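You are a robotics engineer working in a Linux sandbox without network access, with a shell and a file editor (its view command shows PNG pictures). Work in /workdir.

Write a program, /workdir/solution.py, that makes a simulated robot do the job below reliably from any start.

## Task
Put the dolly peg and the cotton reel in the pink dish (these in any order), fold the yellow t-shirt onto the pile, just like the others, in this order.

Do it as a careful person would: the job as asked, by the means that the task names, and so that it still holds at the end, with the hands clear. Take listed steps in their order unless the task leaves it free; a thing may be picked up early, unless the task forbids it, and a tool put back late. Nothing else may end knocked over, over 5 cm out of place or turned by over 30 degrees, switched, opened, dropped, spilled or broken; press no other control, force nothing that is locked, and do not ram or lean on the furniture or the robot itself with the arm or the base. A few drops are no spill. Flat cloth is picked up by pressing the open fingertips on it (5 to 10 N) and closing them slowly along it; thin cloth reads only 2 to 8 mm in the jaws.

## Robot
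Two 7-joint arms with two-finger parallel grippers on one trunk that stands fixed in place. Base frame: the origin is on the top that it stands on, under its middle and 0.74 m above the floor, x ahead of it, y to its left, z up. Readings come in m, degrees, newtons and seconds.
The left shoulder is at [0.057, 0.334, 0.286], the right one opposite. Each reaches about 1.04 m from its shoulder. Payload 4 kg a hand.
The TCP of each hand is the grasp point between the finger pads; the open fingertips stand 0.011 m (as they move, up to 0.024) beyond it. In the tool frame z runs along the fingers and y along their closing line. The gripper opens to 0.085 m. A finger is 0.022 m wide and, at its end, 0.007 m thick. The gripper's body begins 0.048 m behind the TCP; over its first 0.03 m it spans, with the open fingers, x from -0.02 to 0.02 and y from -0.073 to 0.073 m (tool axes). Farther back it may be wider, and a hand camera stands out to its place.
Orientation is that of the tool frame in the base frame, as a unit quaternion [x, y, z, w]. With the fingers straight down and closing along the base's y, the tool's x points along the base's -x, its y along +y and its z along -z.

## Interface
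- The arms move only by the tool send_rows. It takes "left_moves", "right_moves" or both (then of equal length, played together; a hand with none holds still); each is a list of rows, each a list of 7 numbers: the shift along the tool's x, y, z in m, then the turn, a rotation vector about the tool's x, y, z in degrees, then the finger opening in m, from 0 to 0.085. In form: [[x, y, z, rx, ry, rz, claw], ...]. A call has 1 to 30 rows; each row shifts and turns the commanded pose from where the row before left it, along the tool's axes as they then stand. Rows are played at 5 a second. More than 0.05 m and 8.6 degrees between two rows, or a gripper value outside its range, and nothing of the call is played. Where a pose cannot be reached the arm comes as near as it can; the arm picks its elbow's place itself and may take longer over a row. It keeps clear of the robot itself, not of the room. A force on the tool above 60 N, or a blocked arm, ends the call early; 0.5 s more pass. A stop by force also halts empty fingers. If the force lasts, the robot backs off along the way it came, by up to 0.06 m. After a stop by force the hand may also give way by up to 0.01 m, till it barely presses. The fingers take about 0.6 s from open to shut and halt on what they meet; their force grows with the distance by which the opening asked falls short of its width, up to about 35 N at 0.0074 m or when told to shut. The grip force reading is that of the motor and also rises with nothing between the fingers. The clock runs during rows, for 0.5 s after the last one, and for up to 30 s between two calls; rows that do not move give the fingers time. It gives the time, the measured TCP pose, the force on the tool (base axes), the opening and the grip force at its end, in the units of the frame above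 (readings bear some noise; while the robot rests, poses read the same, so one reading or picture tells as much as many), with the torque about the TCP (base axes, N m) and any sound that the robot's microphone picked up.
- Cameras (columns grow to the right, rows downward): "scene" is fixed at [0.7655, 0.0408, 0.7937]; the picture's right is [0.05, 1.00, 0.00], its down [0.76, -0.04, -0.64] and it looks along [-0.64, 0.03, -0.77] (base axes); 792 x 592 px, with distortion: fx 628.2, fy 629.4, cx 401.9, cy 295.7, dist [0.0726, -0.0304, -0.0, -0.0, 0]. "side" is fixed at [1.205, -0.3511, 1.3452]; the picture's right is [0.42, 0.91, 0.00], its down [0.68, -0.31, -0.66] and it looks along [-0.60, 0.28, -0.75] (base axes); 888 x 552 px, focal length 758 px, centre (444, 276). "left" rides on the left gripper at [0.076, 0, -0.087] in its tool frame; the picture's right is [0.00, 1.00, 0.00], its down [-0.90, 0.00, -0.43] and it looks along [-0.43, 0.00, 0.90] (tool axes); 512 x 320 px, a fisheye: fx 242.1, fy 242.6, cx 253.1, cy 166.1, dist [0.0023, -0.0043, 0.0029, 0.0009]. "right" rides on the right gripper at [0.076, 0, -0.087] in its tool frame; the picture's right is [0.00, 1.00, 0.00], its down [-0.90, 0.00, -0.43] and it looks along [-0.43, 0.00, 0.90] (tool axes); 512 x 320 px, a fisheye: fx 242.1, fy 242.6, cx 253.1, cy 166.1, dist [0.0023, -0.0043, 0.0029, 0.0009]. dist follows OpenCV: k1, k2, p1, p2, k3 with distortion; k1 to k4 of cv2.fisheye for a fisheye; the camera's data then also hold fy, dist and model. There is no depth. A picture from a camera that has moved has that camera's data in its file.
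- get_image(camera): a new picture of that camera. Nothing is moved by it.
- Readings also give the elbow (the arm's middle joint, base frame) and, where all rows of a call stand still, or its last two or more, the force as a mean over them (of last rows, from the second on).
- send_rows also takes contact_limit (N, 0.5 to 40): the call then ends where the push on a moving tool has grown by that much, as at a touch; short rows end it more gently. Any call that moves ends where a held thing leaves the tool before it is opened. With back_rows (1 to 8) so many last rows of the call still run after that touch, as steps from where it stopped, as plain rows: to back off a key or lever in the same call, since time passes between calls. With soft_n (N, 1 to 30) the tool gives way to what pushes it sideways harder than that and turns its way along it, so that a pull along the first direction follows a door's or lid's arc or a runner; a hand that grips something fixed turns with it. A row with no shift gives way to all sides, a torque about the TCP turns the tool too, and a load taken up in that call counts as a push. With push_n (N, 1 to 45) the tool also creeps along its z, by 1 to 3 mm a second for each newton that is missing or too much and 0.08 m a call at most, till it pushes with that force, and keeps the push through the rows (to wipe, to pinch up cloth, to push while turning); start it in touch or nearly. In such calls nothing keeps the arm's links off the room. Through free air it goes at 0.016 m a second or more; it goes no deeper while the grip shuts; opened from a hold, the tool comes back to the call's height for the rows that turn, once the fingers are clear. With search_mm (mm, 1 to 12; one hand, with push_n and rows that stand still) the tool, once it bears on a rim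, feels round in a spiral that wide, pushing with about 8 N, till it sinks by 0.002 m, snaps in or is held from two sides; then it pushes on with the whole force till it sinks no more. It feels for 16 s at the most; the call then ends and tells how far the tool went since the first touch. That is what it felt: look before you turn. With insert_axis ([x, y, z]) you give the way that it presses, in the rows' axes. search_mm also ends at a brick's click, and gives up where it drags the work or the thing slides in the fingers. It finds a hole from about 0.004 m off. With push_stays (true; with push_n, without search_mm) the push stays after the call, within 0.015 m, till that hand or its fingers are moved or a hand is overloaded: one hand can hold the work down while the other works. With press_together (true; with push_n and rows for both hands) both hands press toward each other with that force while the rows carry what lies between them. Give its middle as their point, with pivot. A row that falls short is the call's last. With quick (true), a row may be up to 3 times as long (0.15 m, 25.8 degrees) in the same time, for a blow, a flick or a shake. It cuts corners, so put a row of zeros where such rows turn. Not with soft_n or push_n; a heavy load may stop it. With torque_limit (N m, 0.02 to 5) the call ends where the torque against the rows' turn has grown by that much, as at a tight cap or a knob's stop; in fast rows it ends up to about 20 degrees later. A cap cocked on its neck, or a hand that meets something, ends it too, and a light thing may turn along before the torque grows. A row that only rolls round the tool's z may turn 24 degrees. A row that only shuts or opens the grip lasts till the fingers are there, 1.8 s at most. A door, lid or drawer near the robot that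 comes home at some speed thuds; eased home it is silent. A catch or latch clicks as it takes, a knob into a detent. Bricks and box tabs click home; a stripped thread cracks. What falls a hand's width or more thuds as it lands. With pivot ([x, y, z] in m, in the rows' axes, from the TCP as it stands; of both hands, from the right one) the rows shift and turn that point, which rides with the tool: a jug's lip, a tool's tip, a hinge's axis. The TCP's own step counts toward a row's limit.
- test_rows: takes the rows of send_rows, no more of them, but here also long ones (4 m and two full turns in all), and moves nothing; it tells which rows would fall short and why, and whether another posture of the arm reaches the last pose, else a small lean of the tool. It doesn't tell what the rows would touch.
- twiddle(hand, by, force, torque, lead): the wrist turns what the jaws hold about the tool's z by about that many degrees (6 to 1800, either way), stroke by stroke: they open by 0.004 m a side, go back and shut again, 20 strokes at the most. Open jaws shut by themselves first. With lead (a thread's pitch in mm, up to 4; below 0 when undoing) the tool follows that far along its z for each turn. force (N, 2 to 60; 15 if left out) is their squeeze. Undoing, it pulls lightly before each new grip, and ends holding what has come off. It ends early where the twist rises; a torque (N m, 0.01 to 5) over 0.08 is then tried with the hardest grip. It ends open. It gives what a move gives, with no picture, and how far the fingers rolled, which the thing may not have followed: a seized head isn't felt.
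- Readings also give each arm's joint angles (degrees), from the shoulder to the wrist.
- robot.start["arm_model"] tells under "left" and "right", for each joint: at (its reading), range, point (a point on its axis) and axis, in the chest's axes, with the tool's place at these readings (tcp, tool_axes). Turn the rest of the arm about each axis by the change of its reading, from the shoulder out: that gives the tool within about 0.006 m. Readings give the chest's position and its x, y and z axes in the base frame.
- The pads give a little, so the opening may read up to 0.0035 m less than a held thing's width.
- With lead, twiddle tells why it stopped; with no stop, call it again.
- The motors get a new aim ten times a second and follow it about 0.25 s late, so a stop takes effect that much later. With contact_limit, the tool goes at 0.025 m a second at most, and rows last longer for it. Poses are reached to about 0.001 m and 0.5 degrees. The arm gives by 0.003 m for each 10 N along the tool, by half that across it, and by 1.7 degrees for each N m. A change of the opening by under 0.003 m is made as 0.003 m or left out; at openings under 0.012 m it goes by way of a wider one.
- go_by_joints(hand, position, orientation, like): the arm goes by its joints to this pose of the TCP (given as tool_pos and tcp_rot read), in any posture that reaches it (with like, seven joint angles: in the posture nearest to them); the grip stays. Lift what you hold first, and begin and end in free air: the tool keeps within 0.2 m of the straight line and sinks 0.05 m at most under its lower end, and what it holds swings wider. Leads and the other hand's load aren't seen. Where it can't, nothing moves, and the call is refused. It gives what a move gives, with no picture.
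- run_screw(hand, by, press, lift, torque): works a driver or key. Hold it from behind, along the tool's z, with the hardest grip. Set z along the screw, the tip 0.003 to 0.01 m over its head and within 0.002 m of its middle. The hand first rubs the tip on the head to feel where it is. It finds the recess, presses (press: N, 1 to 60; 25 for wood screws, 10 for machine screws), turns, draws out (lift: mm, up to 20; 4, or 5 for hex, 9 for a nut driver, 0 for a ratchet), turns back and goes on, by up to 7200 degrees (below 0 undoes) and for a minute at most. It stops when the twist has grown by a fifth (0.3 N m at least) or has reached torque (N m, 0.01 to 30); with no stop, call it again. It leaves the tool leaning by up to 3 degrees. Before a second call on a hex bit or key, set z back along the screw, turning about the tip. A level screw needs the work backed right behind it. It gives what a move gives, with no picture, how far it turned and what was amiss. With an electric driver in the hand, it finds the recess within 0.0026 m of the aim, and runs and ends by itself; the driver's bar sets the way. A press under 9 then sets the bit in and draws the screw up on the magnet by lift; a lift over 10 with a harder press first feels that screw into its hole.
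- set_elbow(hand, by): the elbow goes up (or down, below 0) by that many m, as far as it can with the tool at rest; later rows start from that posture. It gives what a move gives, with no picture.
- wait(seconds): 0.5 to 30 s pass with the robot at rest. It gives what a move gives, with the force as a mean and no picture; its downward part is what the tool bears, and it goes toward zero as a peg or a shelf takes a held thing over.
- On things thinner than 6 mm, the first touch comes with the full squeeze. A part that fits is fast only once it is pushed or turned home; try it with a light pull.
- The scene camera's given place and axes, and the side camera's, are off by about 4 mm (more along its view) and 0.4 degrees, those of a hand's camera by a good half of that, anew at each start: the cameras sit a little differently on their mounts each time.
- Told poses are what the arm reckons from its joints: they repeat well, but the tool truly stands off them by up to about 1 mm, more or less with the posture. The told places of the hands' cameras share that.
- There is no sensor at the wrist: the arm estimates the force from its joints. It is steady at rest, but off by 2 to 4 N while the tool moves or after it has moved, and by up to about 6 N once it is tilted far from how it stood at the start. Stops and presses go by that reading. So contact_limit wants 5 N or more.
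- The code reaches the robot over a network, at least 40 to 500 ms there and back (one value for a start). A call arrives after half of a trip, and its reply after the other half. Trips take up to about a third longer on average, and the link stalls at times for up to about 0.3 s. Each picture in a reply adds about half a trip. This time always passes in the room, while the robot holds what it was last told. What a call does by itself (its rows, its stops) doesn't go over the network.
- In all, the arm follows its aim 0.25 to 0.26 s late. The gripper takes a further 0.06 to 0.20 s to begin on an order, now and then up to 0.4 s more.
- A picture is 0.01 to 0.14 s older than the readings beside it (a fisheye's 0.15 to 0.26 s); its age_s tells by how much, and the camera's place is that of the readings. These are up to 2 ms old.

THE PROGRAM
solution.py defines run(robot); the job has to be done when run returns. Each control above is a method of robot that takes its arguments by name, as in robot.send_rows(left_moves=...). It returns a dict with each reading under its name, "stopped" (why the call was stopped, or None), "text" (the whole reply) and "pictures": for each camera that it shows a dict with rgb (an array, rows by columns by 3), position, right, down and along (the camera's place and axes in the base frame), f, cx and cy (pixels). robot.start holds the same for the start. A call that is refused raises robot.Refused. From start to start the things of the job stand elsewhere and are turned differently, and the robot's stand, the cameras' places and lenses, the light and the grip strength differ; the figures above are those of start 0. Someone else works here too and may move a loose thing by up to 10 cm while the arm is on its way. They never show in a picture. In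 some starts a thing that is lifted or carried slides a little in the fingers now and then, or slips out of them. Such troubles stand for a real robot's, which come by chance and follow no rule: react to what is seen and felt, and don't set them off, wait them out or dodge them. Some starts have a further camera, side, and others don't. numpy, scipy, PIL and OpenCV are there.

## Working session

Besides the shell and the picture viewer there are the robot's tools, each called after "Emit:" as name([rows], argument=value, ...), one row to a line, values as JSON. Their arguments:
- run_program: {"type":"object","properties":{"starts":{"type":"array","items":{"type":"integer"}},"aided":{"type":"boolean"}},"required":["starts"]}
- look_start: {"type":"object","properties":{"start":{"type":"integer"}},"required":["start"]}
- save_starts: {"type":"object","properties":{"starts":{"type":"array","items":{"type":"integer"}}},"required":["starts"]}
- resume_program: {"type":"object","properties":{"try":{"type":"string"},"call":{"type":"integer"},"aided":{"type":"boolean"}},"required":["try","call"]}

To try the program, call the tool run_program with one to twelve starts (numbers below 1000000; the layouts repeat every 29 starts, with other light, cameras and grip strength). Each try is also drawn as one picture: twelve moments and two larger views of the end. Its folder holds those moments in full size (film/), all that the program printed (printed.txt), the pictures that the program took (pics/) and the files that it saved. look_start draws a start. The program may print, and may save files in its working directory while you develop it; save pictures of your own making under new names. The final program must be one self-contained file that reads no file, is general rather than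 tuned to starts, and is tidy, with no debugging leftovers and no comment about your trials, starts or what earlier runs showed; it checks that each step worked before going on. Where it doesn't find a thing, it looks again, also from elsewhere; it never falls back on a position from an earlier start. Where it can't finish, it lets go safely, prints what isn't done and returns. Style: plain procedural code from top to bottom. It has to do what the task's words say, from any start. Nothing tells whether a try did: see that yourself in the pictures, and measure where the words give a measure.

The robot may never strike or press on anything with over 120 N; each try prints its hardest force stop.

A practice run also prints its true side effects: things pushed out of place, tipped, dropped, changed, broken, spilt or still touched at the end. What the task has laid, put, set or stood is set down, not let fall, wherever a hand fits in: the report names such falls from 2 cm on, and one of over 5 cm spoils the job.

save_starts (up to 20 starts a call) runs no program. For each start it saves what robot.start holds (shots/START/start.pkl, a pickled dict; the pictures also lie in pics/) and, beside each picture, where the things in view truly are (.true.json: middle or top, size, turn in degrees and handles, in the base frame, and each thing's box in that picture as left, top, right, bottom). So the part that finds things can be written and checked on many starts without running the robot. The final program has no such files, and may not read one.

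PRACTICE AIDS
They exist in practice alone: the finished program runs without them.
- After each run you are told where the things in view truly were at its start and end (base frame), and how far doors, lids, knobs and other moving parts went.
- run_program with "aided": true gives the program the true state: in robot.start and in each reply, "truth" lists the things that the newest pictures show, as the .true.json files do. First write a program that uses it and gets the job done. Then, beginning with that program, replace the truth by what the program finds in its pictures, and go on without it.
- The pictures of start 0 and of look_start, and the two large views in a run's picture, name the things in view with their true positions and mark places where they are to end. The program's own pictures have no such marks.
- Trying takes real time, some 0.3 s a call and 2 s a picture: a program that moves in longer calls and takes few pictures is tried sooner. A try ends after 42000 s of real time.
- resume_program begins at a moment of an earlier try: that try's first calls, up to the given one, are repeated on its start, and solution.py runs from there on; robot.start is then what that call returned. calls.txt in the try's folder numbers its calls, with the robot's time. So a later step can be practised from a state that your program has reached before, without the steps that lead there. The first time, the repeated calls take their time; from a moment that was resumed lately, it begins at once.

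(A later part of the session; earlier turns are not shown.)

```bash
cd /workdir/tmp; cat kin.py; cat ld.py; cat ../sol/3_things.py; cat ../sim/two.sh; cat ../sim/go2.py
```

```text
from ld import *
from piles import *
import time
globals().update({k:G[k] for k in 'place unit strain HANDS OTHER SIDE rest_pose plan'.split()})
V=G['V'];V.update(eval(os.environ.get('V','{}')))
what=sys.argv[1].split(',');ns=[int(a) for a in sys.argv[2].split(',')] if len(sys.argv)>2 else sorted(PILES)
pp=G['plan_pair'];out=[]
def spy(*a,**k):
    t=time.time();b=pp(*a,**k);tr=plan({h:[(p,None) for p in w] for h,w in b[2].items()},b[1])
    c=np.array([[strain(h,tr[h][k,:6],tr[OTHER[h]][k,:6])[0] for h in HANDS] for k in range(len(tr['left']))]);k=c.max(1).argmax()
    d=lambda p:'%4.0f|%3.0f %3.0f'%tuple(np.degrees(p[3:6]))
    out.append('%.1f L%.1f R%.1f @%d/%d take l(%s) r(%s) end l(%s) r(%s) %.1fs'%(b[0],*c.max(0),k,len(c),d(b[1]['left']),d(b[1]['right']),d(tr['left'][-1]),d(tr['right'][-1]),time.time()-t))
    if os.environ.get('D'):
        for k in range(len(c)): print(k,c[k].round(1),tr['left'][k,:3],d(tr['left'][k]),tr['right'][k,:3],d(tr['right'][k]))
    raise StopIteration
G['plan_pair']=spy
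def grid(w,l): return np.mgrid[-w/2:w/2:.002,-l/2:l/2:.002].reshape(2,-1).T
for n in ns:
    x,y,a=PILES[n];now['table'],now['room']=table(n);now['pile']=(np.array([x,y]),np.radians(a));G['choose_work_place']();now['grip']={h:0 for h in HANDS}
    for h in HANDS: now[h]=rest_pose(h)
    if os.environ.get('REV'): now['hands']=now['hands'][::-1]
    near=SIDE[now['hands'][0]];wx,wy=now['work'];fr=(np.array([wx,wy+near*.21]),-near*np.pi/2);sx=min(now['table'][1][0]-.17,.33)
    for w in what:
      try:
        if w=='lay': G['lay_flat'](None,fr[1],place(fr,np.array([(.228,.09),(.137,.407)])*[-near,1]),.228)
        if w=='diag':
            f2=(np.array([wx+.17,wy+near*.14]),fr[1]-near*.87);G['lay_flat'](None,f2[1],place(f2,np.array([(.228,.09),(.125,.38)])*[-near,1]),.228)
        if w=='tee':
            f2=(np.array([max(wx-.09,.15),wy]),0);G['lay_flat'](None,0,place(f2,np.array([(.2,.02),(.14,.305)])*[-near,1]),.255)
        if w=='far': G['fold_far_side'](None,fr,place(fr,np.array([(.228,.09),(.137,.407)])*[-near,1]),np.array([.087,.087]))
        if w=='half':
            now['shirt']=(np.array([sx,wy]),fr[1]);G['look_at_folded']=lambda *a:(place(now['shirt'],grid(.18,.415)),np.array([.18,.415]));G['fold_in_half'](None)
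        if w=='put':
            c=abs(wy+near*.21);pull=max(c-.335,min(max(c-V['aside'],0),.22+abs(abs(wy)-.36)*0 if abs(wy)>.2 else 1));now['shirt']=(np.array([sx,wy+near*(.1-pull)]),fr[1]);G['look_at_folded']=lambda *a:(place(now['shirt'],grid(.18,.215)),np.array([.18,.215]));G['put_on_pile'](None)
      except StopIteration: print(n,(x,y,a),now['work'],w,out[-1])
import json,glob,cv2,numpy as np,os,sys
G={};exec(compile(open('/workdir/tmp/clean.py').read(),'/workdir/tmp/clean.py','exec'),G);now=G['now']
G['log']=lambda *a:None;G['show']=lambda *a,**k:None;G['robot0']=lambda:None
src=open('/workdir/sol/dev.py').read();exec([l for l in src.split('\n') if l.startswith('V = ')][0],G)
np.set_printoptions(precision=3,suppress=True,linewidth=200)
def states(d):
    """(call number, state, picture-loader) for the hand pictures of a run"""
    out=[]
    pics=sorted(glob.glob(d+'/pics/*.png'))
    for f in sorted(glob.glob(d+'/state_*.json')):
        out.append((int(f[-8:-5]),json.load(open(f))))
    return out,pics


# ---------------------------------------------------------------- finding things

DISH_SIZE, DISH_RIM = (0.10, 0.15), 0.035
PILE_SIZE, PACKET_SIZE, PILE_TOP = (0.168, 0.208), (0.176, 0.217), 0.042  # its flat top, and its outline
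HEIGHT = {"peg": 0.008, "reel": 0.021, "dish": DISH_RIM, "pile": PILE_TOP, "shirt": 0.025}
POSTS = np.concatenate([centre[:2] + 0.052 * unit(np.arange(0, 6.28, 0.3)).T for centre in (*SHOULDER.values(), TRUNK)])


def survey(robot):
    """Raise both hands, measure the table and keep the pictures for finding things."""
    for hand in sorted(HANDS, key=lambda name: SIDE[name] * now[name][1]):
        stand_up(robot, hand, rest_pose(hand))
    for outward in (False, True):
        low, high = now["table"]
        extent = {"left": high[1], "right": -low[1]}
        ways = {hand: [([0.42, SIDE[hand] * (max(extent[hand] - 0.4, 0.1) if outward else 0.26), 0.38, 0], 0.0)]
                for hand in HANDS}
        move(robot, ways)
        now["pictures"] += [take_picture(robot, hand) for hand in HANDS]
        measure_table(now["pictures"])
    rest(robot, HANDS)


def rest(robot, hands):
    hands = [hand for hand in hands if np.abs(now[hand] - rest_pose(hand)).max() > 0.02]
    if hands:
        move(robot, {hand: [(at_height(now[hand][:3], max(now[hand][2], 0.14)), None), (rest_pose(hand), None)]
                     for hand in hands})
        unwind(robot)


def spot(picture, name, centre, reach, cell):
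    """Frame of a thing in one picture and how fully it shows, or None."""
    view = from_above(picture, centre, reach, HEIGHT[name], cell)
    if name in ("peg", "reel"):
        large = sum(blobs(view, coloured(view, "yellow", "pink", "teal"), 0.003), np.zeros_like(view["known"])) > 0
        mask = coloured(view, "wood", "blue", "yellow") & ~grown(view, large, 0.005)
        mask = grown(view, grown(view, grown(view, mask, 0.003), -0.006), 0.003) & grown(view, view["known"], -0.004)
        found = []
        for blob in blobs(view, mask, 0.0005):
            frame, size = box_of(view["xy"][blob])
            blue = (blob & coloured(view, "blue")).sum() / blob.sum()
            low, high = now["table"]
            if (frame[0] < low + [0.08, 0.012]).any() or (frame[0] > high - 0.008).any() or size[1] > 0.13:
                continue
            if "dish" in now and gap_to(now["dish"], DISH_SIZE, frame[0]) < 0:
                continue
            if name == "peg" and blue < 0.05 and size[1] > 0.06 and size[0] < 0.03:
                found.append((frame, 1 - abs(size[1] - 0.096) * 10 - abs(size[0] - 0.016) * 20))
            if name == "reel" and 0.022 < size[0] < 0.05 and (blue > 0.05 or size[1] < 0.065):
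                found.append((frame, 0.8 + min(blue, 0.2) - abs(size[0] - 0.034) * 20))
        return max(found, key=lambda entry: entry[1], default=None)
    colour = {"dish": "pink", "pile": "teal", "shirt": "yellow"}[name]
    parts = blobs(view, coloured(view, colour), 0.002 if name == "dish" else 0.008)
    if not parts:
        return None
    mask = grown(view, grown(view, parts[0], 0.02), -0.02)
    frame, size = box_of(view["xy"][mask])
    if name == "shirt":
        return frame, (grown(view, mask, 0.01) & view["known"]).sum() / grown(view, mask, 0.01).sum()
    view = from_above(picture, frame[0], 0.2, HEIGHT[name], 0.002)
    mask = grown(view, grown(view, coloured(view, colour), 0.004), -0.004)
    if name == "dish":
        points = view["xy"][grown(view, mask, -0.003)]
        mask = painted(view, cv2.convexHull(points.astype(np.float32))[:, 0]) & view["known"] | mask if len(points) else mask
    outline = rectangle(DISH_SIZE if name == "dish" else PILE_SIZE)
    frame, _ = match(view, mask, outline, np.radians(np.arange(0, 180, 9)))
    frame, fit = match(view, mask, outline, frame[1] + np.radians(np.arange(-6, 6.1, 1.5)))
    shape = painted(view, place(frame, outline))
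    return frame, fit * (shape & view["known"]).sum() / shape.sum()


def look_pose(hand, point, height, other_pose=None):
    """Pose in which a hand's camera stands about that high over a point, and its cost."""
    outward = bearing(point[:2] - SHOULDER[hand][:2])
    poses = []
    for heading in outward + np.radians([0, -30, 30, -60, 60]):
        for lean in ([0.0, 0.0], *(np.radians(tilt) * unit(outward) for tilt in (-30, -15, 15, 30, 45))):
            pose = np.r_[0, 0, 0, heading, lean]
            gaze, camera = rotation(pose).apply([[-0.2, 0, 0.98], [0.076, 0, -0.111]])
            pose[:3] = np.r_[point[:2], 0] - gaze * height - camera
            poses.append(pose)
    return easiest(hand, poses, other_pose, 0.1 * (np.array(poses)[:, 3] - outward) ** 2)


def look_at(robot, hand, point, height):
    pose, cost = look_pose(hand, point, height)
    if cost < 1.5:
        first = [(at_height(now[hand][:3], 0.13), None)] if now[hand][2] < 0.09 else []
        move(robot, {hand: first + [(pose, 0.0)]})
    return take_picture(robot, hand)


def nearest_hand(point):
    return "left" if point[1] > 0 else "right"


def find(robot, name):
    """Frame of a thing, from the pictures at hand or from new ones, checked by a near look."""
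    low, high = now["table"]
    lookouts = [(x, y) for x in (0.3, 0.08) for y in np.linspace(low[1] + 0.2, high[1] - 0.2, 4)]
    pictures = now["pictures"]
    for lookout in [None, *lookouts]:
        if lookout is not None:
            rest(robot, [OTHER[nearest_hand(lookout)]])
            pictures = [look_at(robot, nearest_hand(lookout), np.array(lookout), 0.45)]
        found = [spot(picture, name, (low + high) / 2, (high - low) / 2, 0.003) for picture in pictures]
        for frame, _ in sorted(filter(None, found), key=lambda entry: -entry[1])[:2]:
            hand = nearest_hand(frame[0])
            rest(robot, [OTHER[hand]])
            for _ in range(3):
                picture = look_at(robot, hand, frame[0], 0.3 if name in ("peg", "reel", "dish") else 0.42)
                near = spot(picture, name, frame[0], 0.25, 0.002)
                if near is None:
                    break
                moved, frame = np.linalg.norm(near[0][0] - frame[0]), near[0]
                log('near', name, near)
                if near[1] > 0.55 and moved < 0.05:
                    now["latest"] = picture
                    return frame
    return None


def find_pile(robot):
    """The pile's frame, with its second axis running from the collar to the fold."""
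    frame = find(robot, "pile")
    if frame is None:
        return None
    view = from_above(now["latest"], frame[0], 0.18, PILE_TOP, 0.0015)
    shade = np.log(view["rgb"][..., 1].astype(np.float32) + 5)
    lines = np.abs(cv2.GaussianBlur(shade, (0, 0), 1.5) - cv2.GaussianBlur(shade, (0, 0), 5))
    inner = grown(view, coloured(view, "teal"), -0.014)
    across, along = np.moveaxis(local(frame, view["xy"]), -1, 0)
    marks = [lines[inner & (np.abs(across) < 0.055) & (sign * along > 0.04)].mean() for sign in (-1, 1)]
    return frame[0], frame[1] + (0 if marks[0] > marks[1] else np.pi)


# ---------------------------------------------------------------- the peg, the reel and the dish

# Place in the dish (across, along), opening to come down with, and the width in the jaws.
SMALL = {"reel": ((0.017, 0.027), 0.058, 0.031), "peg": ((-0.017, -0.008), 0.042, 0.015)}
CARRY_HEIGHT = 0.053


def plan_carry(name, frame, dish, hands=HANDS):
    """Hand and poses to take a small thing and to set it in the dish, with the same pitch."""
    view = from_above(now["latest"], frame[0], 0.1, 0.015, 0.004)
    clutter = view["xy"][coloured(view, "any")]
    clutter = clutter[gap_to(frame, (0.03, 0.11) if name == "peg" else (0.055, 0.055), clutter) > 0]
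    lying = name == "peg" or coloured(view, "blue")[gap_to(frame, (0.012, 0.012), view["xy"]) < 0].mean() > 0.7
    grasps = [frame[1]] if lying else np.radians(np.arange(0, 180, 15))
    sets = [dish[1]] if name == "peg" else dish[1] + np.radians([60, 75, 90, 105, 120])
    choices = []
    for hand in hands:
        for pitch in np.radians(np.arange(-45, 46, 7.5)):
            takes = level_poses([*frame[0], 0.004], grasps, [pitch])
            fingers = frame[0] + 0.034 * np.array([unit(takes[:, 3] + turn).T for turn in (np.pi / 2, -np.pi / 2)])
            room = np.linalg.norm(fingers[:, :, None] - clutter, axis=-1).min(axis=(0, 2), initial=1)
            idle = rest_pose(OTHER[hand])
            take, cost = easiest(hand, takes, idle, np.maximum(1 - room / 0.025, 0) ** 2 * 2 + 0.02 * takes[:, 3] ** 2)
            puts = level_poses([*place(dish, SMALL[name][0]), 0.009], sets, [pitch])
            put, more = easiest(hand, puts, idle, 0.03 * (puts[:, 3] - take[3]) ** 2)
            choices.append((cost + more + 0.8 * (hand != nearest_hand(frame[0] + dish[0])), hand, take, put))
    return min(choices, key=lambda choice: choice[0])[1:]


def follow(pose, old, new):
    """A pose carried along with a thing from one frame to another."""
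    turn = new[1] - old[1]
    lean = np.linalg.norm(pose[4:]) * unit(bearing(pose[4:]) + turn)
    return np.r_[place(new, local(old, pose[:2])), pose[2], pose[3] + turn, lean]


def same_way(frame, like):
    """A symmetric thing's frame, turned by half a turn if that brings it nearer to another."""
    return frame[0], like[1] + wrap(frame[1] - like[1], np.pi)


def contents(picture, dish):
    """Area of the wood and thread that show inside the dish."""
    view = from_above(picture, dish[0], 0.12, 0.015, 0.0015)
    inside = gap_to(dish, DISH_SIZE, view["xy"]) < -0.004
    return (grown(view, coloured(view, "wood", "blue", "yellow"), -0.0015) & inside).sum() * view["cell"] ** 2


def find_dish(robot):
    """Measure the dish anew and keep its frame."""
    frame = None
    if "dish" in now:
        hand = nearest_hand(now["dish"][0])
        now["latest"] = look_at(robot, hand, now["dish"][0], 0.3)
        found = spot(now["latest"], "dish", now["dish"][0], 0.25, 0.002)
        frame = found[0] if found and found[1] > 0.75 else None
    frame = frame or find(robot, "dish")
    if frame is not None:
        now["dish"] = same_way(frame, now.get("dish", frame))
    return frame is not None


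def take_small(robot, name, frame):
    """Grasp the peg or the reel; gives the hand and the pose to set it down in, or None."""
    opening, width = SMALL[name][1:]
    hand, take, put = plan_carry(name, frame, now["dish"])
    rest(robot, [OTHER[hand]])
    for height in (0.13, 0.06):
        move(robot, {hand: [(at_height(take, height), opening)]})
        now["latest"] = take_picture(robot, hand)
        seen = spot(now["latest"], name, frame[0], 0.16, 0.001)
        if seen is None or np.linalg.norm(seen[0][0] - frame[0]) > 0.02:
            return None
        if height > 0.1:
            frame = seen[0]
            _, take, put = plan_carry(name, frame, now["dish"], [hand])
    if lower(robot, hand, take):
        set_grip(robot, {hand: [0.0, 0.0]})
        if width - 0.008 < width_in(hand) < width + 0.014:
            return hand, put
        set_grip(robot, {hand: [opening]})
    move(robot, {hand: [(at_height(now[hand], 0.13), None)]})
    return None


def set_in_dish(robot, name, hand, put):
    """Carry what the hand holds low over the table and set it down in the dish."""
    width = width_in(hand)
    move(robot, {hand: [(at_height(now[hand], CARRY_HEIGHT), None)]}, pace=0.02)
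    for height in (CARRY_HEIGHT, 0.17, 0.17, 0.17):
        if width_in(hand) < width - 0.007:
            break
        move(robot, {hand: [(at_height(put, height), None)]}, pace=0.03)
        seen = spot(take_picture(robot, hand), "dish", now["dish"][0], 0.3, 0.002)
        if seen and np.linalg.norm(seen[0][0] - now["dish"][0]) < 0.012:
            break
        if seen and seen[1] > 0.5 and height > CARRY_HEIGHT:
            dish = same_way(seen[0], now["dish"])
            put, now["dish"] = follow(put, now["dish"], dish), dish
    if now[hand][2] > CARRY_HEIGHT + 0.02:
        move(robot, {hand: [(at_height(put, CARRY_HEIGHT), None)]}, pace=0.03)
    if width_in(hand) > width - 0.007:
        lower(robot, hand, put)
    set_grip(robot, {hand: [width + 0.011] * 2})
    move(robot, {hand: [(at_height(now[hand], 0.07), None), (at_height(now[hand], 0.13), 0.0)]}, pace=0.025)


def put_in_dish(robot, name):
    """Put the peg or the reel in the dish and see that it lies there."""
    for _ in range(6):
        if not find_dish(robot):
            return False
        before = contents(now["latest"], now["dish"])
        frame = find(robot, name)
        if frame is None:
            return False
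        held = take_small(robot, name, frame)
        if held:
            set_in_dish(robot, name, *held)
            rest(robot, [held[0]])
            if find_dish(robot) and contents(now["latest"], now["dish"]) > before + 0.0003:
                return True
        rest(robot, HANDS)
        now["pictures"] = [take_picture(robot, hand) for hand in HANDS] + now["pictures"][2:]
    return False


def dish_way_gap(start, goal, obstacles):
    """Least gap between the dish, sliding from one frame to another, and some points."""
    return min(gap_to((start[0] + share * (goal[0] - start[0]), start[1] + share * (goal[1] - start[1])),
                      DISH_SIZE, obstacles).min() for share in np.linspace(0.15, 1, 7))


def plan_slide(goals, costs):
    """Hand, rim grip and goal for sliding the dish to the best of some frames."""
    dish, choices = now["dish"], []
    for goal, cost in zip(goals, costs):
        for hand in HANDS:
            for rim, along in (((0.047, -0.025), 0), ((-0.047, -0.025), 0), ((0.01, -0.072), np.pi / 2)):
                grips = level_poses([*place(dish, rim), 0.022], [dish[1] + along], np.radians([-30, -15, 0, 15, 30]))
                idle = rest_pose(OTHER[hand])
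                middle = ((dish[0] + goal[0]) / 2, (dish[1] + goal[1]) / 2)
                later = sum(strain(hand, [follow(grip, dish, frame) for grip in grips], idle) for frame in (middle, goal))
                grip, total = easiest(hand, grips, idle, later + 0.03 * grips[:, 3] ** 2)
                choices.append((cost + total + 0.8 * (hand != nearest_hand(dish[0] + goal[0])), hand, grip, goal))
    return min(choices, key=lambda choice: choice[0])[1:]


def slide_dish(robot, goals, costs):
    """Slide the dish by its rim to one of some frames and see that it got there."""
    for _ in range(4):
        hand, grip, goal = plan_slide(goals, costs)
        rest(robot, [OTHER[hand]])
        move(robot, {hand: [(at_height(grip, 0.14), 0.026)]})
        seen = spot(take_picture(robot, hand), "dish", now["dish"][0], 0.25, 0.002)
        if seen and np.linalg.norm(seen[0][0] - now["dish"][0]) < 0.01:
            move(robot, {hand: [(at_height(grip, 0.055), None)]})
            if lower(robot, hand, grip):
                set_grip(robot, {hand: [0.012, 0.0, 0.0]})
                now["dish stood"].append(now["dish"])
                move(robot, {hand: [(raised(follow(grip, now["dish"], goal), 0.001), None)]}, pace=0.018)
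                now["dish"] = (goal[0] + now[hand][:2] - follow(grip, now["dish"], goal)[:2], goal[1])
                set_grip(robot, {hand: [0.024] * 2})
            move(robot, {hand: [(at_height(now[hand], 0.07), None), (at_height(now[hand], 0.13), 0.0)]}, pace=0.025)
        rest(robot, [hand])
        if not find_dish(robot):
            return False
        if np.linalg.norm(now["dish"][0] - goal[0]) < 0.02 and abs(now["dish"][1] - goal[1]) < 0.2:
            return True
    return False


def make_room(robot, zone, shirt):
    """Slide the dish out of a zone (frame and size), clear of the points of the shirt."""
    dish, (low, high) = now["dish"], now["table"]
    rim, corners = rectangle(DISH_SIZE), place(now["pile"], rectangle(PACKET_SIZE))
    if gap_to(*zone, place(dish, rim)).min() > 0.03:
        return True
    obstacles = np.concatenate([shirt, POSTS, *np.linspace(corners, np.roll(corners, 1, axis=0), 12)])
    options = []
    for x in np.arange(0.1, high[0], 0.025):
        for y in np.arange(low[1] + 0.05, high[1], 0.025):
            for turn in np.radians([0, -30, 30, -60, 60, -90, 90]):
                goal = (np.array([x, y]), dish[1] + turn)
                corners = place(goal, rim)
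                if (corners > low + 0.012).all() and (corners < high - 0.012).all():
                    clear = min(gap_to(*zone, corners).min(), 0.07)
                    options.append((25 * (0.07 - clear) + np.linalg.norm(goal[0] - dish[0]) + 0.1 * abs(turn), goal))
    options.sort(key=lambda option: option[0])
    free = []
    for cost, goal in options:
        fresh = all(np.linalg.norm(goal[0] - other[0]) + 0.07 * abs(goal[1] - other[1]) > 0.05 for _, other in free)
        if fresh and dish_way_gap(dish, goal, obstacles) > 0.012:
            free.append((cost, goal))
            if len(free) == 20:
                break
    return bool(free) and slide_dish(robot, [goal for _, goal in free], [cost for cost, _ in free])


def bring_dish_back(robot, shirt=None):
    """Slide the dish back the way it came, unless points of the shirt lie near that way."""
    stops = [now["dish"], *now["dish stood"][::-1]]
    if shirt is not None and any(dish_way_gap(*leg, shirt) < 0.03 for leg in zip(stops, stops[1:])):
        return False
    if len(stops) > 1 and not (find_dish(robot) and all(slide_dish(robot, [stop], [0]) for stop in stops[1:])):
        del now["dish stood"][len(stops) - 1:]
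        return False
    now["dish stood"].clear()
    return True
cd /workdir/sim; prog=$1; shift
for n in "$@"; do timeout 560 python $prog $n > ../tmp/m$n.txt 2>&1 & done; wait
for n in "$@"; do echo "== $n"; uniq ../tmp/m$n.txt | cut -c1-200 | tail -6; grep -E "^LOOK|^AGAIN|^SHOW|^STEP|^pair|STRAIN|^grips|^transfer|^END|Error|line " ../tmp/mock/x_start$n/log.txt | sed -e "s/{'centre.*//" | cut -c1-200; done
import sys,os
from mock import *
from mont import mont
n=int(sys.argv[1])
d=f'/workdir/tmp/mock/x_start{n}';os.makedirs(d,exist_ok=True);os.chdir(d);os.system('rm -f *')
G={};exec(compile(open('/workdir/solution.py').read(),'/workdir/solution.py','exec'),G);now=G['now']
m=Mock(n,c=float(os.environ.get('C',.024)));t=time.time()
for k in('dolly peg','cotton reel','pink dish'): m.L.pop(k,None)
def _run(robot):
    G['begin'](robot);G['survey'](robot);p=G['find_pile'](robot);now['pile']=(p[0],np.pi*(n%29 in(10,11))+G['wrap'](p[1],np.pi));G['choose_work_place']()
    sg=G['SIDE'][now['hands'][0]];x,y=now['work'];m.flat(np.array([x,y+sg*.21]),-sg*90,int(os.environ.get('UP',1)));U=m.cl.U
    X=m.cl.X;k=X[:,0]<x-.09;X[k,0]=2*(x-.09)-X[k,0];X[k,2]=.012;m.cl.advance(300)
    now['pictures']=[G['take_picture'](robot,h) for h in HANDS]
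    ok=G['fold_sides'](robot,*G['look_over'](robot,now['work']+[.06,0],.52));print('sides',ok)
    ok=ok and G['fold_in_half'](robot);print('half',ok)
    ok=ok and G['put_on_pile'](robot);print('put',ok)
    print('neat',ok and G['lies_neatly'](robot))
G['_run']=_run;G['run'](m);print('sim %.0f real %.0f calls %d'%(m.t,time.time()-t,m.calls))
if m.film: mont(m.film[-48:],'film.png',8,250)
```

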